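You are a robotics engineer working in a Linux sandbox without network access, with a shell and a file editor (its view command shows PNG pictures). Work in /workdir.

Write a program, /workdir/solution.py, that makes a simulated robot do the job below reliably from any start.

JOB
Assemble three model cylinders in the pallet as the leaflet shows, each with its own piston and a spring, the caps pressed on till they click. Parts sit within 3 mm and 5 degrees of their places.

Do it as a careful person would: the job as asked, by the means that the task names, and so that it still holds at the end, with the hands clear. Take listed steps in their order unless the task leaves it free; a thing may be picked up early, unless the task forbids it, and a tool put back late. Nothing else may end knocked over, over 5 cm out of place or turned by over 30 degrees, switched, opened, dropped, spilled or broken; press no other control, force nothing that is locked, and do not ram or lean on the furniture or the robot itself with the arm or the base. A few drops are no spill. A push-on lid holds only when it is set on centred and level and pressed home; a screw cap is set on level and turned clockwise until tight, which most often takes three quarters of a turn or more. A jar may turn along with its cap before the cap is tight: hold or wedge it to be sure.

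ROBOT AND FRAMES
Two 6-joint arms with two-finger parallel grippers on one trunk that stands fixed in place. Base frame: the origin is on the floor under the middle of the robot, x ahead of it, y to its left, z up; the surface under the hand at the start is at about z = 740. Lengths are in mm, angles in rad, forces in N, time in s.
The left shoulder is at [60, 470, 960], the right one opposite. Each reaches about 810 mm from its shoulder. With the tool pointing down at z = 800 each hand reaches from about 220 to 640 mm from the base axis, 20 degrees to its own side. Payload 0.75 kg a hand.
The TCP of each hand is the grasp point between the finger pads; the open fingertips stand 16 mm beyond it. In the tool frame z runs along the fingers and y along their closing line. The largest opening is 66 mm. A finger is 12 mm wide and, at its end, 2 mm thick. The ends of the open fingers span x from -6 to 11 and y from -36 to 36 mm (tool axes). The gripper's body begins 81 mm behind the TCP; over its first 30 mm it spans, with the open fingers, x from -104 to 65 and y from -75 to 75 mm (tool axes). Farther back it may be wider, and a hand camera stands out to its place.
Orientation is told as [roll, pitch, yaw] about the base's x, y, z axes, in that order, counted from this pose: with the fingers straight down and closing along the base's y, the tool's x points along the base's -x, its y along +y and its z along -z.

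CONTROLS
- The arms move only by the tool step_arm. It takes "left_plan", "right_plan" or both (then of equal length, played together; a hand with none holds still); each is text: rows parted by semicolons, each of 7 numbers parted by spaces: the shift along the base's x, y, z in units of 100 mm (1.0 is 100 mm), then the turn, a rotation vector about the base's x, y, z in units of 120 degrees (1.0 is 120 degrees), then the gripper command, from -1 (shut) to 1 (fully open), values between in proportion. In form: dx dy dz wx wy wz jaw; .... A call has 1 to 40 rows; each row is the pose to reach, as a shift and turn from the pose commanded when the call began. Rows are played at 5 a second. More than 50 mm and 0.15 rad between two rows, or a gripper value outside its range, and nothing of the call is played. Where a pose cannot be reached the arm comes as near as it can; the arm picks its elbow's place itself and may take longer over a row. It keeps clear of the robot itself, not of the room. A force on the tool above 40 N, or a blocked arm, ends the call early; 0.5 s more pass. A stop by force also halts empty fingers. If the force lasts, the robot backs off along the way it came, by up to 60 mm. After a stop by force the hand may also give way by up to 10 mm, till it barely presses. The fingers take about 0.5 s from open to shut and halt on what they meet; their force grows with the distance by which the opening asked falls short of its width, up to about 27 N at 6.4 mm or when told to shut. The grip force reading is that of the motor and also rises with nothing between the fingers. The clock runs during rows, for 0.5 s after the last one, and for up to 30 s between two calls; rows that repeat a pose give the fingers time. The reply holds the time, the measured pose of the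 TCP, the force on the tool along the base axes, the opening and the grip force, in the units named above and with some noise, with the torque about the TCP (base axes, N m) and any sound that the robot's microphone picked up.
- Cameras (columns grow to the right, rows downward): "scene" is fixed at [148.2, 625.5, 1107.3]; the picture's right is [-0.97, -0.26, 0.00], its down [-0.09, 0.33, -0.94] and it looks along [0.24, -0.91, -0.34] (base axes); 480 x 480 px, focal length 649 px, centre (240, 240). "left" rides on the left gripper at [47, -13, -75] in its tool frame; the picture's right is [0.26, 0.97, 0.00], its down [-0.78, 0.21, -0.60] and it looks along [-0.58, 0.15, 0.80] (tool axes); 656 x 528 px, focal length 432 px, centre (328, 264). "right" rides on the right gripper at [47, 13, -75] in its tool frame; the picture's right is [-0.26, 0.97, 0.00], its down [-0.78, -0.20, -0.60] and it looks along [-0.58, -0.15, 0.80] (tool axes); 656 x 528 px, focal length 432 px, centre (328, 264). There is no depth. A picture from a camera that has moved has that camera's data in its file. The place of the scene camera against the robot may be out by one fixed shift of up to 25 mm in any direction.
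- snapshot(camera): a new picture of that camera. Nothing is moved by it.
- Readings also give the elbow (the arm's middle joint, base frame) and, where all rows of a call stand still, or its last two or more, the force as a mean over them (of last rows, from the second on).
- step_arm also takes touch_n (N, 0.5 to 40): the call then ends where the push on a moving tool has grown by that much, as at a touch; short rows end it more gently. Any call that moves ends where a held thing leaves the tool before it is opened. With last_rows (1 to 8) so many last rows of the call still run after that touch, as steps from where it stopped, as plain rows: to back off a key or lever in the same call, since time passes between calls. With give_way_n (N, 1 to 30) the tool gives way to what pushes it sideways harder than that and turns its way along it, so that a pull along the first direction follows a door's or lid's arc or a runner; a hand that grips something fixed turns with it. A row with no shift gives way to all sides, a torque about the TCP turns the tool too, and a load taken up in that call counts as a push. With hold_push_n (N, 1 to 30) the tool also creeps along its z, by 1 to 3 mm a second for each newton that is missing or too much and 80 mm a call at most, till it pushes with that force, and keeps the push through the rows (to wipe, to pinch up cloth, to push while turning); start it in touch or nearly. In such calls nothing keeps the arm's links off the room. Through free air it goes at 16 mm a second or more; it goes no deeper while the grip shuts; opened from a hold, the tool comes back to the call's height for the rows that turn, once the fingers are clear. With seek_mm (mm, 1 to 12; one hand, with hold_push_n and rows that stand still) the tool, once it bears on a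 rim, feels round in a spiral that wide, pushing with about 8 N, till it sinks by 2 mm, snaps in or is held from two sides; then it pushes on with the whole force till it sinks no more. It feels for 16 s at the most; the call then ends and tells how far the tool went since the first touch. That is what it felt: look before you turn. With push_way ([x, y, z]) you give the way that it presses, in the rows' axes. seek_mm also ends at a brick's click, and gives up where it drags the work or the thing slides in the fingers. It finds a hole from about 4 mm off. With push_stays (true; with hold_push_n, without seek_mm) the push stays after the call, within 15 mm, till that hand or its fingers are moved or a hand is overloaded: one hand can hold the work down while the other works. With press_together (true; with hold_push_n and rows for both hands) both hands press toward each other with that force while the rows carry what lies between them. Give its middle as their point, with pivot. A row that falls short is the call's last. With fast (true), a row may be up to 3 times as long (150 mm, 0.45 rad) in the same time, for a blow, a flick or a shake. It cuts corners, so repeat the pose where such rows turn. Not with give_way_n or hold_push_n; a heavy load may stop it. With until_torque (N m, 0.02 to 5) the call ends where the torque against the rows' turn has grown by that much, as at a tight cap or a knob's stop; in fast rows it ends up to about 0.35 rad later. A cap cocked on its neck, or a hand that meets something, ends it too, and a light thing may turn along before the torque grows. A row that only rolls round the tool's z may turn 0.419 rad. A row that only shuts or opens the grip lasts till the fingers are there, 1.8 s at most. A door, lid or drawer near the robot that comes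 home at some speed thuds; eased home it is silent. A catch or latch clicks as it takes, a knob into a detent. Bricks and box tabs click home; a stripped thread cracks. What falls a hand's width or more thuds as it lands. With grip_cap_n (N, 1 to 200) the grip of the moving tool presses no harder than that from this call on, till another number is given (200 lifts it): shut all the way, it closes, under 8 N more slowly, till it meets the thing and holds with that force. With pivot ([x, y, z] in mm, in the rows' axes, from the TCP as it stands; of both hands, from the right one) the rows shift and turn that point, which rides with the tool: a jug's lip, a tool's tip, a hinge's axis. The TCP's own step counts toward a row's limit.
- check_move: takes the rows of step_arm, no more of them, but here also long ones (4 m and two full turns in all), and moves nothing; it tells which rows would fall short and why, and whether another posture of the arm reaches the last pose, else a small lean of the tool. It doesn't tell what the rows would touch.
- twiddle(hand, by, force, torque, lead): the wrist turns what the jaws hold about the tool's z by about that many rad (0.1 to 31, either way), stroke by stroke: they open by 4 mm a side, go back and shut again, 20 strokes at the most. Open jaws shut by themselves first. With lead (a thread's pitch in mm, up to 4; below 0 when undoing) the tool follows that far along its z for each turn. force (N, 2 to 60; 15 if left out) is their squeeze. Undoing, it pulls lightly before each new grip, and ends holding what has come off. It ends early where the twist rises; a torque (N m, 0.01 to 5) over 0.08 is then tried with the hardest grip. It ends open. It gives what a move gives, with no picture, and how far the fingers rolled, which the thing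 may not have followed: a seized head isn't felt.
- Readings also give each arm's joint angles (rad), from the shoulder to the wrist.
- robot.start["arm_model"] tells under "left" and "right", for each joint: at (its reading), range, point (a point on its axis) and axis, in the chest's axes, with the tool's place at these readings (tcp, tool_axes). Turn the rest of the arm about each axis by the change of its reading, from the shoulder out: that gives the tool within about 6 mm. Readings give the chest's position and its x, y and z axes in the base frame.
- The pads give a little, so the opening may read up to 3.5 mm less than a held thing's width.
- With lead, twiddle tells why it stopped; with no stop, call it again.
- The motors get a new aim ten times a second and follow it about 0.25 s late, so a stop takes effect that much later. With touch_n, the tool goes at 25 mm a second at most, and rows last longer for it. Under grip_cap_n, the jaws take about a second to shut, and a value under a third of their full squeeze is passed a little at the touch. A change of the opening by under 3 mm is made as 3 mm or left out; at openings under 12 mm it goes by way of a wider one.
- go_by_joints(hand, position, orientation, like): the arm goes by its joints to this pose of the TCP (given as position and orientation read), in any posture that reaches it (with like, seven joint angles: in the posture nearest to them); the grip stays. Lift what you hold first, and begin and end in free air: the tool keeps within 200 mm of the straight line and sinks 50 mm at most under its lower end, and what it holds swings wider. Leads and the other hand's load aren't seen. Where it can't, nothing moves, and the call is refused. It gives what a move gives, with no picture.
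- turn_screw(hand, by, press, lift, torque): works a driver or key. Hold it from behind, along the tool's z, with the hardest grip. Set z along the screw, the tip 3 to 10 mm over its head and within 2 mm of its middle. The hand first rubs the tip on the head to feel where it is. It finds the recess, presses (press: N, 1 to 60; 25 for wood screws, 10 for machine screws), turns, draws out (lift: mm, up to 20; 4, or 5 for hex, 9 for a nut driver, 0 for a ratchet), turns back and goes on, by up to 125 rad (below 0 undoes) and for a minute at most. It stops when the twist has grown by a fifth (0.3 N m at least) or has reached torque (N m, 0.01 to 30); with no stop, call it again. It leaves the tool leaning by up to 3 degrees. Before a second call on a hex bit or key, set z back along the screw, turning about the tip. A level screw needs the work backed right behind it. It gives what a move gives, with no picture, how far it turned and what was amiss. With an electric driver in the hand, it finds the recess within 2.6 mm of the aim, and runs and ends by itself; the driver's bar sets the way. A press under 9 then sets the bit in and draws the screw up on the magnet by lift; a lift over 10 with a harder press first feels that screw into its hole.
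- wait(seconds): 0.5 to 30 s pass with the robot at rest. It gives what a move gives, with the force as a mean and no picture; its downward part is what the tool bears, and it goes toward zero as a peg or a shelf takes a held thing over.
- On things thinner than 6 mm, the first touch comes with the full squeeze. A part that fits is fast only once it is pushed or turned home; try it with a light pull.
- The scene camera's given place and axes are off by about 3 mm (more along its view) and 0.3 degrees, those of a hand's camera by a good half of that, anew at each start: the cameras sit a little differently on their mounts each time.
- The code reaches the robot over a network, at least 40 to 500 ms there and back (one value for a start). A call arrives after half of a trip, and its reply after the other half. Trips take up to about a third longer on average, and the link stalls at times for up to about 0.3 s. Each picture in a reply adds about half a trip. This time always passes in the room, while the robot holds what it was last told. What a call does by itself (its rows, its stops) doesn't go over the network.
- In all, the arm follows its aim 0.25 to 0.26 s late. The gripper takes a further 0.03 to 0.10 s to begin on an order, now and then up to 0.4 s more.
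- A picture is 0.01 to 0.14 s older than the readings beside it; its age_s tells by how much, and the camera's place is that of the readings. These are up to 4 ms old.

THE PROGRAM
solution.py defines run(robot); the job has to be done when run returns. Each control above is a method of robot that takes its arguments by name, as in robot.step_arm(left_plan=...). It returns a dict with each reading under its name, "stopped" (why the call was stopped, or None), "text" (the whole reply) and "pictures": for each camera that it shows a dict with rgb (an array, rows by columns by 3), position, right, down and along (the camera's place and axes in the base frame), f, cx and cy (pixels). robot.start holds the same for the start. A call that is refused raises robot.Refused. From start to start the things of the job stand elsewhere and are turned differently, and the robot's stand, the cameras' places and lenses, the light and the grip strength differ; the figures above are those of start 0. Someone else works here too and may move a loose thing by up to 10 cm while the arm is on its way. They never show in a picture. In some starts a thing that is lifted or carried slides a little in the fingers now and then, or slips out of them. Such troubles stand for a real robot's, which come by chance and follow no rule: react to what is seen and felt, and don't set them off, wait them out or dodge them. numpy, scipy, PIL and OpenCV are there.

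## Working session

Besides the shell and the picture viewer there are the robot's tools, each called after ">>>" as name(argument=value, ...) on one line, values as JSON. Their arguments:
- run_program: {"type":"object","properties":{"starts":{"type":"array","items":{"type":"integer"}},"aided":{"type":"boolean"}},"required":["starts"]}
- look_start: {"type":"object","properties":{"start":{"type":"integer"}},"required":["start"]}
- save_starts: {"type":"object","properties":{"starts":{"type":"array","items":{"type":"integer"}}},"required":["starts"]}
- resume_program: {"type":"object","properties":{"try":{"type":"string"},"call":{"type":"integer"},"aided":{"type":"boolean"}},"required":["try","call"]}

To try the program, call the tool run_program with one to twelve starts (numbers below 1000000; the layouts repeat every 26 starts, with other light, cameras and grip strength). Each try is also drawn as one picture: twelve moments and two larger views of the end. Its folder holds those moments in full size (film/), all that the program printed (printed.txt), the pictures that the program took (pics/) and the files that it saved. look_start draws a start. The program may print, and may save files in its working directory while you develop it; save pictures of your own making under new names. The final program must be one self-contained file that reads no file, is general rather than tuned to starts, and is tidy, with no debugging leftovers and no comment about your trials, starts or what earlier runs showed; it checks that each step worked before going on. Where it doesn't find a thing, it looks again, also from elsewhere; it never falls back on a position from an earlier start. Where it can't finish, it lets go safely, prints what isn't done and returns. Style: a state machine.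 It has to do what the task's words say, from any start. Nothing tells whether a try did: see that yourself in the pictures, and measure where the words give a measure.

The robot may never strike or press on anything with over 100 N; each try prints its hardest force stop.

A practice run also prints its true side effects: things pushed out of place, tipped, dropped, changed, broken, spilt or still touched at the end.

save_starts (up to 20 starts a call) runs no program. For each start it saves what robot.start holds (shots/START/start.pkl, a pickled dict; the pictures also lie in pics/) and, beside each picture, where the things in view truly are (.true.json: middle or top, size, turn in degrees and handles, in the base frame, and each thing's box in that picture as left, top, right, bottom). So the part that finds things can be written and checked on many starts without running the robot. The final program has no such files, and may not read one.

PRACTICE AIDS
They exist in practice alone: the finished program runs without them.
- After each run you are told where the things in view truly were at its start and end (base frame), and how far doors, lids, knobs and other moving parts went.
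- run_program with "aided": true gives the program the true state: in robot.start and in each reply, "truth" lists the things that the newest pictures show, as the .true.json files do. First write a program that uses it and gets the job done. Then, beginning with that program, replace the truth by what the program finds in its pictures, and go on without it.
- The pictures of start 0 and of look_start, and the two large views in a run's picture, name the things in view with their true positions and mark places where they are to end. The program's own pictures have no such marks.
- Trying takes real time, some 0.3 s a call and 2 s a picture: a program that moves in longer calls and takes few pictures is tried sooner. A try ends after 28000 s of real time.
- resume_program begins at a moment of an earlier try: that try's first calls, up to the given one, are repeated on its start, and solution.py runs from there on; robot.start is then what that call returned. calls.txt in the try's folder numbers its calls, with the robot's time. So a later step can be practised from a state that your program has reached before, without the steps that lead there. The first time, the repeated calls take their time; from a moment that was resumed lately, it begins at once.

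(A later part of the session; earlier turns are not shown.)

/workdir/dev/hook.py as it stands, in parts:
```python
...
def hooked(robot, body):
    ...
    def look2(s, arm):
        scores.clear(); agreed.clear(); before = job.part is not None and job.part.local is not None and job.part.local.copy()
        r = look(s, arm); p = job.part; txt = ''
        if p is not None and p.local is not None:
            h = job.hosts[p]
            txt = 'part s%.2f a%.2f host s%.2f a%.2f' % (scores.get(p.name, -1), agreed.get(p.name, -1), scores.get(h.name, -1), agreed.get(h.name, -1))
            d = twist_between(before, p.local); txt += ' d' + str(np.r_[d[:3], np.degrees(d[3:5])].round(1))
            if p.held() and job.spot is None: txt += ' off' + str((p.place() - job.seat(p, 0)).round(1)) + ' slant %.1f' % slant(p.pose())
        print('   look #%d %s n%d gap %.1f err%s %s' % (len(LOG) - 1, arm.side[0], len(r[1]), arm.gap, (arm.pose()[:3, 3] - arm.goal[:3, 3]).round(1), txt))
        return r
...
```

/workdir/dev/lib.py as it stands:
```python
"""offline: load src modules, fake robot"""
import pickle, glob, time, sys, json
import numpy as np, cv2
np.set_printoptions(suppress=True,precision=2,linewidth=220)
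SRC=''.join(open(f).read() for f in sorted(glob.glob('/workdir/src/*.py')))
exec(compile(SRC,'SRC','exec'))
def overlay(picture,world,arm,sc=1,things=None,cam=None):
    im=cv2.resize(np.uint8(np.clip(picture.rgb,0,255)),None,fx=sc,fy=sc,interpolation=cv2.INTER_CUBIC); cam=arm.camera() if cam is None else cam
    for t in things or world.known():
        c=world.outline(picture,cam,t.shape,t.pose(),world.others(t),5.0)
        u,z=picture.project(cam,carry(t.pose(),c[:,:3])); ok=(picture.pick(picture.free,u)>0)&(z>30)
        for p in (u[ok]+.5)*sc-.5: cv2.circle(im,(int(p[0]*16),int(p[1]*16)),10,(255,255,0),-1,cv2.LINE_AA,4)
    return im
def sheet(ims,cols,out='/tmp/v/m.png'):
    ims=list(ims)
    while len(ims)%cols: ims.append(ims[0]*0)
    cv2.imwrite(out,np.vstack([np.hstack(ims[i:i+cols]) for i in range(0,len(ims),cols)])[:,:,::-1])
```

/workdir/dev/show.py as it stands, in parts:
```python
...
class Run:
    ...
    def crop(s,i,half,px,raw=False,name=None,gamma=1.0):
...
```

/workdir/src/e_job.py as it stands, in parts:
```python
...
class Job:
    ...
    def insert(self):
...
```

```bash
cd /workdir; for s in 9 3; do echo == $s; sed -n '/^plan.*cap of the red/,/^Traceback/p' runs/009_start$s/printed.txt | grep -v '^plan\|^choose\|^pick\|^bring\|^align' | cut -c1-200; done; echo; tail -c 6000 runs/009_start10/printed.txt | sed -n '/^plan.*cap of the red/,/^Traceback/p' | cut -c1-200
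```

```text
== 9
approach #266 t=765 right lean 10 spot None
   look #268 r n4 gap 65.9 err[1.8 1.6 2.7] part s0.90 a0.46 host s-1.00 a-1.00 d[-0.6 -0.4  0.   0.  -0. ]
   look #271 r n2 gap 51.8 err[ 1.2 -0.2 -1.1] part s0.83 a0.93 host s-1.00 a-1.00 d[-0.3  0.   0.   0.  -0. ]
   look #276 r n2 gap 38.9 err[-2.   0.1 -0.1] part s0.79 a0.84 host s-1.00 a-1.00 d[-1.3  0.2 -0.4 -1.9 -0.8] off[  28.6 -366.1    0.9] slant 2.0
   look #279 r n6 gap 38.9 err[-0.4 -1.5  1.9] part s0.69 a0.80 host s0.72 a0.75 d[ 0.1 -0.   0.2 -0.   0.9] off[-0.2 -1.7 55.7] slant 0.7
   look #282 r n5 gap 38.9 err[ 1.5 -0.4  0.1] part s0.79 a0.86 host s0.42 a0.82 d[-0.  -0.   0.1 -0.2 -0.2] off[ 1.6 -0.3 34. ] slant 0.3
   look #284 r n6 gap 38.9 err[ 0.4 -0.7  0.1] part s0.79 a0.87 host s0.38 a0.84 d[-0. -0.  0.  0. -0.] off[ 0.5 -0.8 34.1] slant 0.2
insert #284 t=818 
   look #286 r n5 gap 38.9 err[0.7 0.7 3.3] part s0.80 a0.84 host s0.22 a-1.00 d[-0.   0.  -0.  -0.2 -0.3] off[ 0.7  0.9 22.3] slant 0.5
press #286 t=826 
   in #286 F [-0.6, -2.3, 3.7] tip [-1.3 -1.5 27.2] gap 38.9 dq [ 1.  5.  3. -3. -4. -1.] tau [-0.51 -1.4  -0.12 -0.13  0.41  0.02]
   push 4 #287 F [-0.8, -1.4, 5.3] tip [-1.7 -1.6 27.4] gap 38.9 dq [-1. 15.  6.  2.  5.  1.] tau [-0.11 -2.42 -0.9  -0.07  0.12 -0.02]
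   push 8 #288 F [0.6, 0.5, 9.0] tip [-2.1 -2.1 27.3] gap 38.9 dq [-0. 26. 15.  4.  5. -6.] tau [-0.05 -4.75 -2.89 -0.11 -0.55 -0.03]
   look #289 r n5 gap 38.9 err[0.3 0.1 3.1] part s0.80 a0.86 host s0.16 a-1.00 d[-0.1  0.   0.  -0.1 -0.4] off[ 0.2  0.2 22.1] slant 0.6
   push 12 #290 F [0.9, 1.1, 16.0] tip [-2.6 -2.7 26.8] gap 38.9 dq [ 1. 41. 21. -1. 10.  3.] tau [ 0.01 -8.43 -5.13 -0.12 -0.98 -0.02]
   push 17 #291 F [2.8, 2.2, 21.6] tip [-3.1 -3.3 26. ] gap 38.9 dq [ 0. 56. 32.  4. 16. -1.] tau [ -0.35 -11.47  -7.34  -0.25  -1.46  -0.06]
   look #292 r n5 gap 38.9 err[-0.8 -1.   2. ] part s0.76 a0.82 host s0.00 a-1.00 d[-0.5 -0.1 -0.3  0.8 -0.8] off[-0.6 -0.7 21.3] slant 0.9
   push 22 #293 F [4.0, 4.4, 28.4] tip [-3.3 -4.1 24.5] gap 38.5 dq [ 1. 72. 39.  5. 23. -1.] tau [ -0.19 -15.27 -10.1   -0.36  -2.14  -0.03]
   push 27 #294 F [6.3, 5.2, 32.3] tip [-3.3 -4.6 24. ] gap 38.5 dq [ 0. 89. 51.  9. 25.  1.] tau [ -0.8  -17.63 -12.    -0.71  -2.73  -0.09]
   push 32 #295 F [5.1, 5.6, 34.6] tip [-10.  -10.9  10.8] gap 34.9 dq [ 3. 86. 50. -8. 25. -7.] tau [ -0.48 -18.57 -12.14   0.42  -2.55   0.31]
   look #296 r n4 gap 34.9 err[ -6.9  -8.1 -13.5] part s0.10 a-1.00 host s0.06 a-1.00 d[0. 0. 0. 0. 0.] off[-7.5 -8.3  5.8] slant 1.6
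   off #299 F [-0.1, -0.2, 4.4] tip [-10.7 -11.3  11. ] gap 34.6 dq [ 0. 10.  6. -0. -2.  3.] tau [-0.01 -2.06 -1.01  0.06 -0.    0.  ]
release #299 t=850 
   look #303 r n6 gap 65.5 err[ 1.  -0.6 -1.4] part s0.84 a0.58 host s0.33 a0.61 d[-0.   0.7  0.6  0.1 -0.1]
approach #303 t=856 right lean 10 spot None
   look #305 r n3 gap 65.5 err[ 0.9 -0.5  0.7] part s0.94 a0.92 host s-1.00 a-1.00 d[-0.  -0.1  0.   0.  -0. ]
   look #308 r n3 gap 51.5 err[ 0.8 -0.3  1.1] part s0.91 a0.90 host s-1.00 a-1.00 d[-0.  0.  0.  0. -0.]
   look #311 r n2 gap 38.5 err[-0.4 -0.8  0.1] part s0.87 a0.92 host s-1.00 a-1.00 d[ 0.1 -0.2 -0.   1.  -0.3] off[  27.7 -193.3    0. ] slant 1.2
   look #314 r n5 gap 38.5 err[-3.  -0.1  0.4] part s0.69 a0.81 host s0.39 a0.64 d[ 0.  -0.   0.3  0.   0.7] off[-3.   0.  54.2] slant 0.9
   look #317 r n5 gap 38.5 err[ 0.6 -0.3  1.6] part s0.79 a0.86 host s0.47 a0.54 d[-0.   0.   0.1  0.1 -0.1] off[ 0.8 -0.2 35.5] slant 0.3
insert #317 t=891 
   look #319 r n5 gap 38.5 err[0.7 0.7 2.8] part s0.81 a0.91 host s0.21 a-1.00 d[-0.  -0.   0.1  0.  -0. ] off[ 0.8  0.7 21.8] slant 0.2
press #319 t=898 
   in #319 F [-0.7, -0.2, 3.9] tip [ 0.1  0.3 27.6] gap 38.5 dq [-1.  5.  2.  4. -2. -4.] tau [ 0.16 -1.69 -0.78  0.08 -0.03  0.02]
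   look #323 r n5 gap 65.9 err[-0.1  0.7 -1.3] part s0.90 a0.87 host s0.30 a-1.00 d[ 0.2  0.6 -0.3 -0.2 -0.3]
   look #326 r n6 gap 15.5 err[-0.1 -2.1  0. ] part s0.84 a0.93 host s0.33 a0.45 d[-0.   0.  -0.1  0.1 -0.1]
   touch #327 F [-0.7, -0.4, 1.7] tip [ 0.3  1.9 32.9] gap 15.8 dq [-0.  2.  5. -7. -3.  0.] tau [ 0.05 -0.71 -0.2   0.08  0.03  0.06]
   push 4 #328 F [0.2, -1.1, 4.4] tip [-0.7  0.8 32.6] gap 15.8 dq [ 0. 11.  9. -2. -4.  3.] tau [-0.4  -1.94 -0.93 -0.14 -0.06 -0.03]
   push 8 #329 F [0.8, 1.0, 8.8] tip [-0.7  0.6 32.2] gap 15.8 dq [ 0. 24. 14. -2. 10.  0.] tau [ 0.06 -4.23 -2.82 -0.02 -0.57 -0.02]
   look #330 r n4 gap 15.8 err[-0.3  0.5  1.2] part s0.43 a0.14 host s0.00 a-1.00 d[-0.1 -0.1  0.  -0.   0. ]
   push 12 #331 F [1.4, 1.2, 16.3] tip [-0.6  0.2 31.7] gap 15.8 dq [ 1. 35. 23. -7. 10.  1.] tau [-0.1  -7.78 -5.04  0.01 -0.98  0.01]
   !! #332 step_arm None ['heard: snap']
   push 17 #332 F [2.2, 2.9, 20.7] tip [ 0.2  0.1 30.9] gap 15.8 dq [ 1. 49. 32. -3. 19. -2.] tau [  0.13 -10.14  -6.94   0.14  -1.54   0.05]
   look #333 r n4 gap 15.8 err[ 0.3  0.1 -0.2] part s0.35 a0.23 host s0.00 a-1.00 d[-0.  -0.1 -0.  -0.  -0. ]
   push 22 #334 F [3.9, 3.2, 28.9] tip [ 0.4  0.3 30.8] gap 15.8 dq [-0. 66. 41. -4. 21.  1.] tau [ -0.29 -14.12  -9.62   0.02  -2.09   0.01]
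   push 27 #335 F [4.4, 5.0, 36.0] tip [ 0.5  0.3 30.6] gap 15.8 dq [ 1. 82. 48. -6. 29.  1.] tau [  0.15 -17.54 -12.04   0.08  -2.57  -0.03]
   !! #336 step_arm stopped in row 5 (right hand): the force on the tool passed its limit at 40 N (the readings are from after the stop); the commanded pose is now the measured one ['stops so far: 1, 
Traceback (most recent call last):
== 3
approach #218 t=566 right lean 10 spot None
   look #220 r n4 gap 65.8 err[-1.1  1.  -0.7] part s0.93 a0.97 host s-1.00 a-1.00 d[-0.6 -0.2 -0.   0.  -0. ]
   look #223 r n3 gap 51.7 err[-0.2  1.1  0.1] part s0.87 a0.88 host s-1.00 a-1.00 d[-0.2 -0.1  0.   0.  -0. ]
   look #227 r n2 gap 38.4 err[0.8 0.1 0.6] part s0.78 a0.86 host s-1.00 a-1.00 d[ 0.2 -0.2 -0.2  1.8 -0.6] off[  31.9 -311.5    0.7] slant 1.9
   look #230 r n5 gap 38.4 err[-0.6 -0.9  3.1] part s0.73 a0.88 host s0.68 a0.78 d[ 0.  -0.   0.2 -0.1  0.3] off[-0.6 -1.  56.9] slant 0.5
   look #233 r n5 gap 38.4 err[-0.2 -0.5 -2.4] part s0.76 a0.87 host s0.41 a0.63 d[-0.   0.   0.   0.  -0.1] off[-0.3 -0.5 31.5] slant 0.2
insert #233 t=604 
   look #235 r n4 gap 38.4 err[0.8 0.9 3.7] part s0.79 a0.87 host s0.24 a-1.00 d[-0.   0.   0.1 -0.2 -0.1] off[ 0.8  1.  22.6] slant 0.4
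press #235 t=611 
   in #235 F [0.2, 0.9, 0.4] tip [ 1.   1.5 28.3] gap 38.4 dq [ 1.  6.  3. -3. -3. -4.] tau [ 0.22 -0.3  -0.31  0.09 -0.11 -0.02]
   push 4 #236 F [-0.6, -1.7, 2.9] tip [-0.5 -0.4 27.4] gap 38.4 dq [-1. 18.  3. -2.  0. -1.] tau [-0.23 -1.53 -0.5  -0.07  0.14 -0.02]
   push 8 #237 F [0.2, 2.7, 12.8] tip [-0.2 -0.4 26.9] gap 38.4 dq [ 0. 32. 14. -5. 13.  1.] tau [ 0.79 -7.83 -4.68  0.33 -0.83 -0.02]
   look #238 r n4 gap 38.4 err[-0.1 -0.5  2.5] part s0.79 a0.84 host s0.00 a-1.00 d[-0.1  0.   0.  -0.1 -0.4] off[-0.2 -0.4 21.5] slant 0.5
   push 12 #239 F [1.8, 3.0, 18.5] tip [-0.2 -0.5 26.8] gap 38.4 dq [-0. 47. 26. -6. 10. -1.] tau [  0.05 -11.4   -6.84   0.19  -1.27   0.01]
   !! #240 step_arm None ['heard: snap']
   push 17 #240 F [4.1, 5.7, 21.0] tip [ 0.  -0.8 25.2] gap 38.4 dq [-1. 65. 34. -5. 21. -1.] tau [ -0.19 -13.5   -8.74  -0.01  -2.11  -0.05]
   look #241 r n4 gap 38.4 err[ 0.1 -0.6  1.1] part s0.71 a0.87 host s0.00 a-1.00 d[-0.5  0.  -0.3 -0.2 -0.7] off[ 0.3 -0.4 20.3] slant 1.0
   push 22 #242 F [2.9, 4.3, 27.8] tip [ 0.1 -1.1 24.7] gap 38.4 dq [-1. 87. 42. -6. 25. -1.] tau [ -0.05 -17.21 -10.34   0.03  -1.98  -0.04]
   push 27 #243 F [3.4, 5.1, 37.1] tip [ 0.1 -1.2 24.2] gap 38.4 dq [ -2. 105.  58.  -5.  26.  -0.] tau [ -0.08 -22.82 -13.53  -0.    -2.47  -0.03]
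   !! #244 step_arm stopped in row 4 (right hand): the force on the tool passed its limit at 40 N (the readings are from after the stop); the commanded pose is now the measured one ['stops so far: 1, 
Traceback (most recent call last):

plan #267 t=735 cap of the red cylinder
approach #267 t=735 right lean 15 spot None
   look #269 r n3 gap 65.7 err[-0.7 -0.4  0.1] part s0.96 a0.90 host s-1.00 a-1.00 d[-0.  -0.8  0.  -0.  -0. ]
pick #269 t=740 
   look #272 r n2 gap 51.7 err[ 0.6 -1.4 -0.3] part s0.93 a0.86 host s-1.00 a-1.00 d[-0.   0.1  0.   0.  -0. ]
   look #277 r n1 gap 38.6 err[-0.3  0.6 -0.3] part s0.73 a0.69 host s-1.00 a-1.00 d[-1.   0.1 -0.5 -2.8 -0.8] off[  27.5 -362.9    0.7] slant 3.1
bring #278 t=768 
Traceback (most recent call last):
```

```bash
cd /workdir && cat > /tmp/e.py <<'E'
import sys; sys.path.insert(0,'dev')
from show import *
ims=[]
for n in ('009_start9','009_start3','009_start10'):
    r=Run(n); S=[i for i,k in r.looks.items() if k['state']=='release' and ('piston' in k['part'] or 'spring' in k['part'])]
    for i in S:
        k=r.looks[i]; im=r.crop(i,24,216,True,gamma=.75); cv2.putText(im,'s%.2f a%.2f'%(k['scores'].get(k['part'],-1),k['agreed'].get(k['part'],-1)),(3,208),0,.5,(255,255,0)); ims.append(im)
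sheet(ims,6)
E
python3 /tmp/e.py; for s in 9 3 10; do grep -A1 '^insert' runs/009_start$s/printed.txt | grep -o 'off.*' | tr '\n' ' '; echo; done
```

```text
off[ 0.1 -0.1 14.5] slant 0.2 off[ 0.5  0.3 14.4] slant 0.5 off[-0.1  0.5 14.8] slant 0.2 off[ 0.3 -0.2 15.2] slant 0.4 off[-0.5 -1.  12. ] slant 0.4 off[ 0.9  0.7 12. ] slant 0.6 off[-0.1  2.1 11.1] slant 1.8 off[ 1.7  2.9 18.4] slant 2.5 off[-0.   0.8 11.7] slant 0.5 off[ 0.7  0.9 22.3] slant 0.5 off[ 0.8  0.7 21.8] slant 0.2 
off[ 4.8 -3.3 23.7] slant 1.3 off[ 0.   0.5 16. ] slant 0.2 off[ 0.  -0.8 14.9] slant 0.3 off[ 0.2 -0.7 12.8] slant 0.4 off[-0.3  0.3 11.8] slant 0.1 off[ 1.  -0.5 20.5] slant 0.6 off[-0.8  0.4 13. ] slant 0.3 off[-0.   1.  12.8] slant 0.6 off[-0.9 -0.7 10.6] slant 1.0 off[ 0.8  1.  22.6] slant 0.4 
off[ 0.  -0.3 16.9] slant 0.3 off[-0.8 -2.9 23.6] slant 0.6 off[-0.6 -0.4 15.6] slant 0.5 off[ 1.1 -2.7 19.8] slant 1.0 off[ 2.2 -2.9 20. ] slant 1.1 off[ 0.8  0.7 13.1] slant 0.5 off[ 0.7 -1.4 12.7] slant 1.0 off[ 0.7 -0.5 10.1] slant 1.7 off[-1.2 -1.4 11.3] slant 1.1 
```

View /tmp/v/m.png

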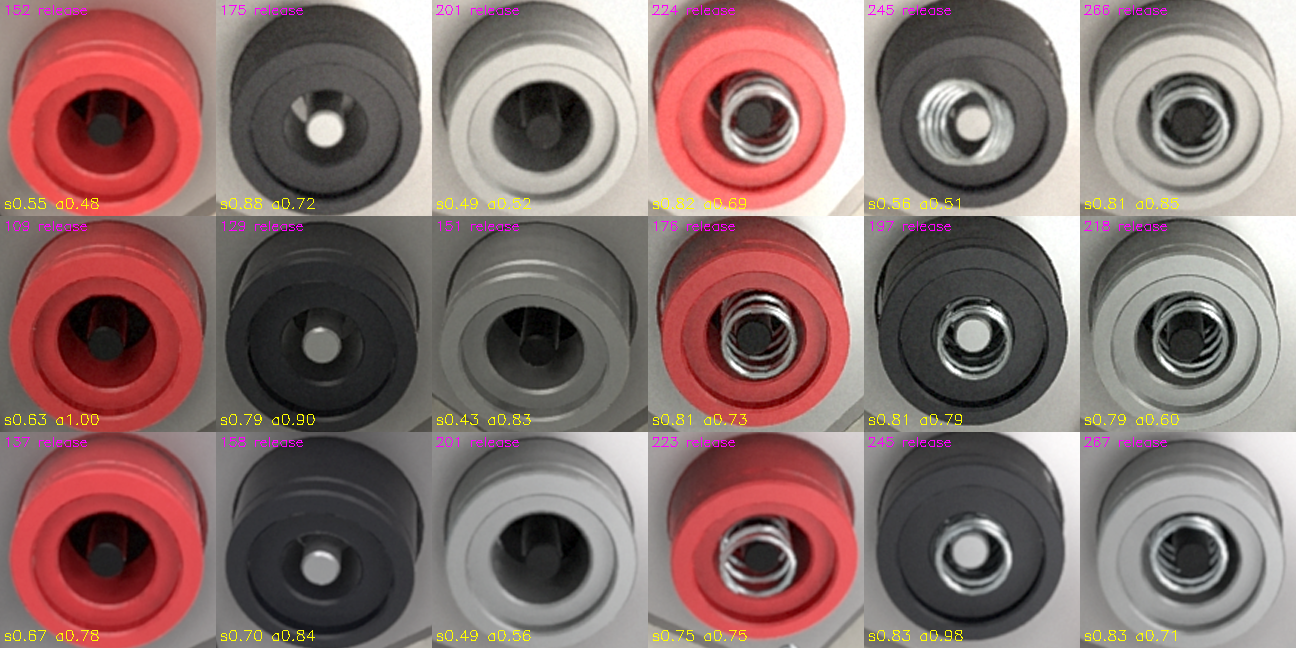

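```bash
cd /workdir && wc -l src/*.py dev/hook.py dev/x1.py && cat src/a_geom.py src/b_vision.py
```

```text
  259 src/a_geom.py
  328 src/b_vision.py
  267 src/c_arm.py
  153 src/d_bench.py
  305 src/e_job.py
   77 dev/hook.py
   23 dev/x1.py
 1412 total
"""Assembles three model cylinders (body, piston, spring, cap) in the pallet.

The arms' readings are some degrees off and their joints stick, so:
  * every hand picture is fitted to the known outlines of the things in view, and a
    Kalman filter learns from that both where the things are and how the arms err;
  * every fine move ends in a fading shake of the joints, which frees them of friction.
Lengths are in mm, angles in rad unless a name or comment says otherwise.
"""
from collections import namedtuple

import cv2
import numpy as np
from scipy.optimize import least_squares
from scipy.spatial.transform import Rotation

TABLE = 740.0
UP = np.array([0.0, 0.0, 1.0])
TOOL_DOWN = np.diag([-1.0, 1.0, -1.0])
SIDES = ("left", "right")


# ---------------------------------------------------------------- rigid motions

def turn(vector):
    return cv2.Rodrigues(np.asarray(vector, float))[0]


def turn_between(first, second):
    return Rotation.from_matrix(second[:3, :3] @ first[:3, :3].T).as_rotvec()


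def frame(position=(0, 0, 0), axes=np.eye(3)):
    pose = np.eye(4)
    pose[:3, :3], pose[:3, 3] = axes, position
    return pose


def squared(axes):
    u, _, v = np.linalg.svd(axes)
    return u @ v


def carry(pose, points):
    return np.asarray(points, float) @ pose[:3, :3].T + pose[:3, 3]


def carry_back(pose, points):
    return (np.asarray(points, float) - pose[:3, 3]) @ pose[:3, :3]


def nudged(pose, twist):
    """The pose shifted by twist[:3] and turned about its own origin by twist[3:]."""
    return frame(pose[:3, 3] + twist[:3], turn(twist[3:]) @ pose[:3, :3])


def shifted(pose, shift):
    return frame(pose[:3, 3] + shift, pose[:3, :3])


def twist_between(first, second):
    return np.r_[second[:3, 3] - first[:3, 3], turn_between(first, second)]


def lever(offset):
    """Restates a twist for a point that lies at this offset."""
    matrix = np.eye(6)
    matrix[:3, 3:] = np.cross(np.eye(3), offset).T
    return matrix


def both(axes):
    return np.kron(np.eye(2), axes)


def unit(vectors):
    return vectors / (np.linalg.norm(vectors, axis=-1, keepdims=True) + 1e-12)


def grid(reach, step):
    """Level shifts on a square grid."""
    steps = np.arange(-int(reach / step), int(reach / step) + 1) * step
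    x, y = np.meshgrid(steps, steps)
    return np.c_[x.ravel(), y.ravel(), np.zeros(x.size)]


def slant(pose):
    """Degrees between a pose's z and the vertical."""
    return float(np.degrees(np.arccos(np.clip(pose[2, 2], -1, 1))))


# ---------------------------------------------------------------- shapes
# A shape gives its outline as seen from an eye (points, tangents and weights, in its own
# frame, which stands on the middle of its foot), its solid, and points on its top face.

def ring(radius, z, step, weight=1.0, centre=(0, 0)):
    count = int(np.clip(2 * np.pi * radius / step, 10, 72))
    angle = np.arange(count) * 2 * np.pi / count
    cos, sin = np.cos(angle), np.sin(angle)
    return np.c_[centre[0] + radius * cos, centre[1] + radius * sin, np.full(count, z),
                 -sin, cos, np.zeros(count), np.full(count, weight)]


def line(start, end, step, weight=1.0):
    start, end = np.array(start, float), np.array(end, float)
    count = int(np.clip(np.linalg.norm(end - start) / step, 2, 40))
    part = (np.arange(count)[:, None] + 0.5) / count
    return np.c_[start + (end - start) * part, np.tile(unit(end - start), (count, 1)),
                 np.full(count, weight)]


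def flanks(radius, low, high, eye, step, weight=1.0):
    bearing = np.arctan2(eye[1], eye[0])
    spread = np.arccos(min(1.0, radius / max(np.hypot(eye[0], eye[1]), 1e-6)))
    feet = [(radius * np.cos(a), radius * np.sin(a)) for a in (bearing - spread, bearing + spread)]
    return np.vstack([line((*foot, low), (*foot, high), step, weight) for foot in feet])


def rectangle(half_x, half_y, z, step, weight=1.0, centre=(0, 0)):
    corners = [(centre[0] + a * half_x, centre[1] + b * half_y, z)
               for a, b in ((-1, -1), (1, -1), (1, 1), (-1, 1), (-1, -1))]
    return np.vstack([line(a, b, step, weight) for a, b in zip(corners, corners[1:])])


def facing(curve, eye):
    """Which points of an anticlockwise level curve have their outer side toward the eye."""
    outward = np.c_[curve[:, 4], -curve[:, 3]]
    return ((eye[:2] - curve[:, :2]) * outward).sum(1) > 0


class Round:
    """A turned part: rings (radius, z, weight) and tubes (inner, outer, low, high)."""
    yaws = (0.0,)

    def __init__(self, kind, colour, rings, tubes, face, bore=0.0):
        self.kind, self.colour, self.rings, self.tubes, self.bore = kind, colour, rings, tubes, bore
        self.perches = (0.0, 10.0) if kind == "cap" else (0.0,)     # heights over the ground
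        self.radius = max(tube[1] for tube in tubes)
        self.height = max(tube[3] for tube in tubes)
        self.reach = np.hypot(self.radius, self.height)
        self.face = np.vstack([ring(r, z, r / 2.5)[:, :3] for r, z in face])

    def outline(self, eye, step):
        curves = [ring(r, z, step, weight) for r, z, weight in self.rings]
        return curves + [flanks(outer, low + 0.5, high - 0.5, eye, step)
                         for _, outer, low, high in self.tubes if high - low > 8]

    def solid(self, points, margin):
        radius, z = np.hypot(points[..., 0], points[..., 1]), points[..., 2]
        inside = np.zeros(z.shape, bool)
        for inner, outer, low, high in self.tubes:
            inside |= ((radius >= (inner - margin if inner else 0)) & (radius < outer + margin)
                       & (z > low - margin) & (z < high + margin))
        return inside

    def distance(self, points):
        radius, z = np.hypot(points[..., 0], points[..., 1]), points[..., 2]
        return np.min([np.maximum(np.maximum(radius - outer, inner - radius - 99 * (inner == 0)),
                                  np.maximum(z - high, low - z))
                       for inner, outer, low, high in self.tubes], axis=0)


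class Spring(Round):
    """Only the outermost edges of the wire are used, so the coils' turn doesn't matter."""
    COIL, WIRE = 7.3, 0.6

    def __init__(self):
        super().__init__("spring", "wire", [], [(6.7, 7.9, 0, 20)], [(self.COIL, 19.4)])

    def outline(self, eye, step):
        curves = [flanks(self.radius, 2, 18, eye, step, 0.7)]
        for z, near in ((self.WIRE, True), (self.height - self.WIRE, False)):
            wire = ring(self.COIL, z, step / 1.5)
            across = unit(np.cross(wire[:, 3:6], eye - wire[:, :3]))
            across *= np.sign((across[:, :2] * wire[:, :2]).sum(1))[:, None]
            outer, inner = wire.copy(), wire.copy()
            outer[:, :3] += self.WIRE * across
            inner[:, :3] -= self.WIRE * across
            toward = facing(wire, eye)
            curves += [outer[toward]] if near else [outer[~toward], inner]
        return curves

    def solid(self, points, margin):
        return super().solid(points, margin) & (margin > 0)


class Tray:
    kind, half, height, floor, reach = "tray", (74.7, 92.2), 12.0, 5.0, 120.0
    yaws, perches = np.radians(np.arange(-30, 31, 3)), (-14.0, 0.0, 14.0)

    def __init__(self, colour):
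        self.colour = colour
        self.face = rectangle(self.half[0] - 9, self.half[1] - 9, self.floor, 14)[:, :3]

    def outline(self, eye, step):
        rim = rectangle(*self.half, self.height, 1.5 * step)
        near = facing(rim, eye)
        foot = rim[near] * [1, 1, 0, 1, 1, 1, 0.3]
        return [rim[~near], foot]

    def solid(self, points, margin):
        x, y, z = np.abs(points[..., 0]), np.abs(points[..., 1]), points[..., 2]
        beyond = np.maximum(x - self.half[0], y - self.half[1])
        return (beyond < margin) & (beyond > -3) & (z < self.height + margin)

    def distance(self, points):
        beyond = (np.abs(points[..., :2]) - self.half).max(-1)
        return np.maximum(np.abs(beyond + 1.5) - 1.5, points[..., 2] - self.height)

    def top(self, points):
        return self.floor * (np.abs(points[..., :2]) < self.half).all(-1)


class Pallet:
    kind, colour, half, height, reach = "pallet", None, (50.0, 112.0), 24.0, 125.0
    block, base, floor = (36.0, 100.0), 10.0, 15.0
    pockets, mark_x = (64.0, 0.0, -64.0), -43.0
    yaws, perches = np.radians(np.arange(-21, 22, 3)), (0.0,)
    face = np.zeros((0, 3))

    def outline(self, eye, step):
        curves = [rectangle(*self.block, self.height, 1.5 * step, 0.7),
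                  rectangle(*self.half, self.base, 1.5 * step, 0.5)]
        mouths = np.vstack([ring(21.45, self.height, step, 1, (0, y)) for y in self.pockets])
        throats = np.vstack([ring(20.4, self.height - 1, step, 0.7, (0, y)) for y in self.pockets])
        marks = np.vstack([rectangle(4, 15, self.base + 0.3, step, 1, (self.mark_x, y))
                           for y in self.pockets])
        return curves + [mouths, throats[~facing(throats, eye)], marks]

    def solid(self, points, margin):
        margin = min(margin, 0.0)
        x, y, z = np.abs(points[..., 0]), np.abs(points[..., 1]), points[..., 2]
        pocket = np.hypot(x, np.minimum(y, np.abs(y - self.pockets[0]))) < 20.9 - margin
        return ((x < self.block[0] + margin) & (y < self.block[1] + margin)
                & (z < self.height + margin) & ~(pocket & (z > self.floor)))

    def distance(self, points):
        return np.minimum((np.abs(points) - (*self.block, self.height)).max(-1),
                          (np.abs(points) - (*self.half, self.base)).max(-1))

    def top(self, points):
        level = np.abs(points[..., :2])
        return np.where((level < self.block).all(-1), self.height, self.base * (level < self.half).all(-1))


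def body(colour, bore):
    return Round("body", colour,
                 [(19.9, 24.8, 1), (15.5, 25, 0.7), (bore + 0.4, 20.5, 0.7), (19.9, 0.2, 0.7)],
                 [(15.2, 20, 0, 25), (bore, 19, 0, 21), (0, 19, 0, 2)], [(17.7, 25)], bore)


def piston(colour, radius):
    return Round("piston", colour,
                 [(3.9, 18.9, 1), (radius, 2.9, 0.7), (radius, 0.2, 1)],
                 [(0, radius, 0, 3), (0, 4, 2, 19)], [(2, 19), (radius - 1.5, 3)])


def cap():
    return Round("cap", "cyan", [(19.9, 8.9, 1), (4.2, 9, 0.7), (19.9, 4.1, 0.7)],
                 [(4.2, 20, 4, 9), (4.2, 15, 0, 5)], [(10, 9), (16, 9)])


# ---------------------------------------------------------------- pictures

TIP = np.array([3.5, 0.0, 15.9])        # middle of the fingertips' ends, in the tool frame


def camera_pose(shot):
    return frame(shot["position"], squared(np.c_[shot["right"], shot["down"], shot["along"]]))


def finger_edges(gap):
    """The fingers' outline in the tool frame; the last column tells the brighter side."""
    edges = []
    for sign in (1, -1):
        def at(x, out, z):
            return np.array([x, sign * (gap / 2 + out), z])
        edges += [line(at(7.0, 0, 15.9), at(0.0, 0, 15.9), 0.9, -sign),
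                  line(at(-2.1, 0.2, 13.9), at(-16, 4.02, -25), 1.7, -sign),
                  line(at(8.8, 3.4, 13.7), at(14.75, 15.4, -15), 1.3, sign)]
    return np.vstack(edges)


class Picture:
    """One hand camera picture, with its edges and colours."""

    def __init__(self, shot):
        self.f, self.centre = shot["f"], np.array([shot["cx"], shot["cy"]]) - 0.5
        self.rgb = cv2.GaussianBlur(np.asarray(shot["rgb"], np.float32), (0, 0), 0.7)
        self.size = np.array(self.rgb.shape[1::-1])
        self.tone = 12 * np.sqrt(self.rgb + 25)
        self.free = np.ones(self.rgb.shape[:2], np.float32)
        self.fields, self.tints = {}, {}

    def project(self, camera, points):
        local = carry_back(camera, points)
        depth = np.maximum(local[..., 2:], 1.0)
        return self.centre + self.f * local[..., :2] / depth, local[..., 2]

    def normals(self, camera, points, tangents):
        """Pixels, the curve's normals there, and pixels gained per mm of a point's shift."""
        pixels, depth = self.project(camera, points)
        along = unit(self.project(camera, points + 0.1 * tangents)[0] - pixels)
        normal = np.c_[along[:, 1], -along[:, 0]]
        pull = np.c_[normal * self.f, -((pixels - self.centre) * normal).sum(1)]
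        return pixels, normal, pull / np.maximum(depth, 1.0)[:, None] @ camera[:3, :3].T

    def hide_fingers(self, mount, gap):
        hidden = np.zeros(self.rgb.shape[:2], np.uint8)
        corners = np.array([[8.4, 0, 16], [8.4, 2.5, 16], [13.5, 13, -9], [27, 24, -38],
                            [10, 60, -55], [-23, 6, -45], [-1.4, 0, 16]]) + [0, gap / 2, 0]
        for sign in (1, -1):
            cv2.fillPoly(hidden, [np.int32(self.project(mount, corners * [1, sign, 1])[0])], 1)
        self.free = 1 - cv2.dilate(hidden, np.ones((7, 7), np.uint8)).astype(np.float32)
        self.free[:3] = self.free[-3:] = self.free[:, :3] = self.free[:, -3:] = 0

    def pick(self, image, pixels):
        whole = np.clip(np.rint(pixels), 0, self.size - 1).astype(np.int32)
        return image[whole[..., 1], whole[..., 0]]

    def field(self, blur):
        """Edge direction as a doubled angle, of length 1 on a clear edge, and the free area."""
        if blur not in self.fields:
            tone = cv2.GaussianBlur(self.tone, (0, 0), 0.5 + blur / 4)
            dx, dy = (cv2.Sobel(tone, -1, a, 1 - a) / 8 for a in (1, 0))
            xx, xy, yy = (dx * dx).sum(2), (dx * dy).sum(2), (dy * dy).sum(2)
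            floor = 3.0 + 4 * np.median(xx + yy)
            field = np.dstack([xx - yy, 2 * xy]) * (self.free / (xx + yy + floor))[..., None]
            self.fields[blur] = np.dstack([cv2.GaussianBlur(field, (0, 0), blur), self.free])
        return self.fields[blur]

    def tint(self, colour):
        """1 where the picture has this colour."""
        if not self.tints:
            red, green, blue = np.moveaxis(self.rgb + 4, 2, 0)
            top, low = self.rgb.max(2) + 4, self.rgb.min(2) + 4
            light = np.percentile(top[self.free > 0], 90)
            plain = low > 0.66 * top
            self.tints = {
                "red": (red > 1.7 * green) & (red > 1.6 * blue) & (green < 1.45 * blue) & (red > 60),
                "black": (top < 0.42 * light) & (top - low < 24),
                "silver": plain & (top > 0.42 * light),
                "wire": (low > 0.55 * top) & (top > 0.3 * light),
                "cyan": (blue > 1.45 * red) & (green > 1.25 * red) & (blue > 0.5 * light),
                "blue": (blue > 1.25 * red) & (blue > 1.15 * green),
                "green": (green > 1.2 * red) & (green > 1.2 * blue)}
            self.tints = {name: mask * self.free for name, mask in self.tints.items()}
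        return self.tints[colour]

    def edges(self, pixels, normal, span, brighter=None):
        """Where the best edge within span pixels lies along each normal, and how strong it is."""
        steps = np.arange(-span - 1, span + 1.01, 0.5)
        path = pixels[:, None] + steps[None, :, None] * normal[:, None]
        along = np.c_[-normal[:, 1], normal[:, 0]][:, None]
        profile = 0
        for offset in (-1.5, 0, 1.5):
            where = (path + offset * along).astype(np.float32)
            profile = profile + cv2.remap(self.rgb, where[..., 0], where[..., 1], cv2.INTER_LINEAR,
                                          borderMode=cv2.BORDER_REPLICATE) / 3
        slope = profile[:, 2:] - profile[:, :-2]
        if brighter is None:
            strength = np.linalg.norm(slope, axis=2)
        else:
            strength = np.maximum(0, slope.sum(2) * brighter[:, None]) / 1.7
        before, here, after, steps = strength[:, :-2], strength[:, 1:-1], strength[:, 2:], steps[2:-2]
        merit = ((here >= before) & (here > after)) * np.sqrt(here) * np.exp(-(steps / span) ** 2)
        best = np.arange(len(pixels)), merit.argmax(1)
        bend = np.minimum(before[best] - 2 * here[best] + after[best], -1e-6)
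        offset = steps[best[1]] + np.clip(0.25 * (before[best] - after[best]) / bend, -0.3, 0.3)
        return pixels + offset[:, None] * normal, here[best] * (merit[best] > 0)

    def scores(self, camera, curve, face, colour, shifts, blur):
        """How well an outline (and the colour of a face) fits at each of some shifts."""
        middle = shifts.mean(0)
        normal = self.normals(camera, curve[:, :3] + middle, curve[:, 3:6])[1]
        double = np.c_[normal[:, 0] ** 2 - normal[:, 1] ** 2, 2 * normal[:, 0] * normal[:, 1]]
        moved = np.float32(shifts @ camera[:3, :3]).T[:, :, None]

        def under(image, points):
            x, y, z = np.float32(carry_back(camera, points)).T[:, None] + moved
            zoom = np.float32(self.f) / np.maximum(z, 1)
            return cv2.remap(image, x * zoom + np.float32(self.centre[0]),
                             y * zoom + np.float32(self.centre[1]), cv2.INTER_NEAREST)

        weight = curve[:, 6]
        found = under(self.field(blur), curve[:, :3]).reshape(len(shifts), -1)
        fitting = found @ np.float32(np.c_[double * weight[:, None], 0 * weight].ravel())
        score = fitting / np.maximum(found[:, 2::3] @ np.float32(weight), 0.6 * weight.sum())
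        if colour and len(face):
            share = under(self.tint(colour), face).sum(1) / np.maximum(under(self.free, face).sum(1), 1)
            score = score * np.clip(share / 0.6, 0, 1)
        return score

    def fit_mount(self, given, gap):
        """The camera's true place on the hand, from the fingers' outline, or None."""
        edges = finger_edges(gap)
        twist, spread = np.zeros(6), np.array([3, 3, 4, 0.005, 0.005, 0.005])
        for span in (22, 12, 6, 3):
            pixels, normal, _ = self.normals(nudged(given, twist), edges[:, :3], edges[:, 3:6])
            found, strength = self.edges(pixels, normal, span, edges[:, 6])

            def misfit(scaled):
                seen = self.project(nudged(given, scaled * spread), edges[:, :3])[0]
                return np.r_[((seen - found) * normal).sum(1)[strength > 6], scaled]
            result = least_squares(misfit, twist / spread, loss="soft_l1", f_scale=0.3)
            twist = result.x * spread
        return nudged(given, twist) if (np.abs(result.fun) < 0.6).sum() > 0.7 * len(edges) else None


# ---------------------------------------------------------------- what is known of the room

RESTING = np.array([30, 30, 0.1, 0.001, 0.001, 0.1])    # doubt about a thing that stands level
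SEEN, FOUND = 0.3, 0.35     # least score of a thing where it is expected, and where it is not


class Thing:
    """A part, tray or pallet. Its pose is kept in the frame of its holder, if it has one."""

    def __init__(self, name, shape, world):
        self.name, self.shape = name, shape
        self.local, self.holder = None, None
        self.slot = world.enrol(self, np.zeros(6))

    def correct(self, change):
        if self.local is not None:
            self.local = nudged(self.local, change)

    def pose(self):
        return self.local if self.holder is None else self.holder.pose() @ self.local

    def place(self):
        return self.pose()[:3, 3]

    def held(self):
        return isinstance(self.holder, Arm)

    def sensitivity(self, size):
        """The thing's twist per unit of each of the filter's states."""
        matrix = np.zeros((6, size))
        if self.holder is None:
            matrix[:, self.slot] = np.eye(6)
            return matrix
        holder = self.holder.pose()
        matrix[:, self.slot] = both(holder[:3, :3])
        return matrix + lever(self.place() - holder[:3, 3]) @ self.holder.sensitivity(size)


class World:
    """A Kalman filter over the arms' errors and the things' poses."""

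    def __init__(self):
        self.members, self.things = [], []
        self.cov = np.zeros((0, 0))

    def enrol(self, member, spread):
        first = len(self.cov)
        self.cov = np.pad(self.cov, (0, len(spread)))
        slot = np.arange(first, len(self.cov))
        self.cov[slot, slot] = np.square(spread)
        self.members.append(member)
        return slot

    def add(self, name, shape):
        self.things.append(Thing(name, shape, self))
        return self.things[-1]

    def known(self):
        return [thing for thing in self.things if thing.local is not None]

    def put(self, thing, pose, spread, holder=None):
        """Starts a thing's pose afresh."""
        thing.local = pose if holder is None else np.linalg.inv(holder.pose()) @ pose
        thing.holder = holder
        self.cov[thing.slot, :] = self.cov[:, thing.slot] = 0
        self.loosen(thing, spread)

    def loosen(self, thing, spread):
        """Adds doubt, told along the base's axes."""
        axes = np.eye(6) if thing.holder is None else both(thing.holder.pose()[:3, :3])
        self.cov[np.ix_(thing.slot, thing.slot)] += axes.T @ np.diag(np.square(spread)) @ axes

    def remember(self):
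        return self.cov.copy(), [dict(vars(member)) for member in self.members]

    def restore(self, memory):
        self.cov = memory[0].copy()
        for member, values in zip(self.members, memory[1]):
            vars(member).update(values)

    def narrow(self, matrix, spread):
        """Takes in that these sums of the states are about zero."""
        link = self.cov @ matrix.T
        self.cov = self.cov - link @ np.linalg.solve(matrix @ link + spread ** 2 * np.eye(len(matrix)), link.T)

    def fade(self, member, slot, values, spread, kept):
        """Lets some of a member's states drift back toward zero."""
        self.cov[slot, :] *= kept
        self.cov[:, slot] *= kept
        self.cov[slot, slot] += (1 - kept ** 2) * np.square(spread)
        change = np.zeros(len(self.cov))
        change[slot] = (kept - 1) * values
        member.correct(change[member.slot])

    def relative(self, thing, arm):
        """The thing's twist as the hand sees it, per unit of each state."""
        size = len(self.cov)
        return (thing.sensitivity(size)
                - lever(thing.place() - arm.pose()[:3, 3]) @ arm.sensitivity(size))

    def doubt(self, thing, arm):
        matrix = self.relative(thing, arm)
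        return np.sqrt(np.maximum(np.diag(matrix @ self.cov @ matrix.T), 0))

    def outline(self, picture, camera, shape, pose, others=(), pixels_apart=7.0):
        """A shape's outline in its own frame, less what it or other things hide."""
        eye = carry_back(pose, camera[:3, 3])
        step = pixels_apart * np.linalg.norm(eye) / picture.f
        curve = np.vstack(shape.outline(eye, step))
        march = np.r_[0.9, 1.8, np.arange(3, 45, 2.0), np.arange(45, 120, 3.5)]
        rays = curve[:, None, :3] + march[:, None] * unit(eye - curve[:, None, :3])
        shown = ~shape.solid(rays[:, :24], -0.35).any(1)
        rays = carry(pose, rays)
        for other in others:
            near = np.linalg.norm(rays[:, ::4] - other.place(), axis=2).min(1) < other.shape.reach + 8
            if near.any():
                shown[near] &= ~other.shape.solid(carry_back(other.pose(), rays[near]), 0.7).any(1)
        return curve[shown]

    def match(self, picture, camera, shape, pose, shifts, turns, blur, others=()):
        """The best of the pose's shifted and turned copies, and its score."""
        curve = self.outline(picture, camera, shape, shifted(pose, shifts.mean(0)), others, 9.0)
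        best = (pose, 0.0)
        for vector in turns if len(curve) > 5 else ():
            trial = nudged(pose, np.r_[0, 0, 0, vector])
            placed = np.c_[carry(trial, curve[:, :3]), curve[:, 3:6] @ trial[:3, :3].T, curve[:, 6]]
            score = picture.scores(camera, placed, carry(trial, shape.face), shape.colour, shifts, blur)
            if score.max() > best[1]:
                best = (shifted(trial, shifts[score.argmax()]), float(score.max()))
        return best

    def in_view(self, picture, camera, shape, pose):
        """The share of a shape's outline that lies in the free part of the picture."""
        curve = np.vstack(shape.outline(carry_back(pose, camera[:3, 3]), 4.0))
        pixels, depth = picture.project(camera, carry(pose, curve[:, :3]))
        return float(np.mean(picture.pick(picture.free, pixels) * (depth > 40) * (depth < 520)))

    def fit(self, picture, arm, guesses, span=4.0):
        """Takes in a picture. guesses maps each thing to use to its rough pose in it."""
        camera = arm.camera()
        curves, pixels = {}, {}
        for thing, guess in guesses.items():
            others = [other for other in self.known() if other is not thing]
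            curve = self.outline(picture, camera, thing.shape, guess, others)
            where = picture.normals(camera, carry(guess, curve[:, :3]), curve[:, 3:6] @ guess[:3, :3].T)
            shown = picture.pick(picture.free, where[0]) > 0
            if shown.sum() > 5:
                curves[thing], pixels[thing] = curve[shown], (where[0][shown], where[1][shown])
        size = len(self.cov)
        total, agreed = np.zeros(size), {}
        weights = np.zeros((size, size))
        spans = [span * 0.7 ** k for k in range(8) if span * 0.7 ** k > 2.2] + [2.2, 2.0, 1.6]
        for stage, span in enumerate(spans if curves else ()):
            found = {thing: picture.edges(*pixels[thing], span) for thing in curves}
            for again in range(3):
                weights, pull = np.zeros((size, size)), np.zeros(size)
                for thing, curve in curves.items():
                    pose, (edge, strength) = thing.pose(), found[thing]
                    points = carry(pose, curve[:, :3])
                    seen, normal, gain = picture.normals(arm.camera(), points, curve[:, 3:6] @ pose[:3, :3].T)
                    miss = ((edge - seen) * normal).sum(1)
                    doubtful = ((edge - pixels[thing][0]) * normal).sum(1) if stage + again == 0 else miss
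                    weight = (curve[:, 6] * strength ** 2 / (strength ** 2 + 36)
                              / (1 + (3.5 * doubtful / span) ** 2) / 0.9 ** 2)
                    rows = np.c_[gain, np.cross(points - pose[:3, 3], gain)]
                    matrix = self.relative(thing, arm)
                    weights += matrix.T @ (rows.T @ (rows * weight[:, None])) @ matrix
                    pull += matrix.T @ (rows.T @ (weight * miss))
                    agreed[thing] = float(np.mean((np.abs(miss) < 0.9) & (strength > 3)))
                    if again == 2:
                        pixels[thing] = (seen, normal)
                step = np.linalg.solve(np.eye(size) + self.cov @ weights,
                                       self.cov @ (pull + weights @ total)) - total
                for member in self.members:
                    member.correct(step[member.slot])
                total += step
        cov = np.linalg.solve(np.eye(size) + self.cov @ weights, self.cov)
        self.cov = (cov + cov.T) / 2
        return agreed
```

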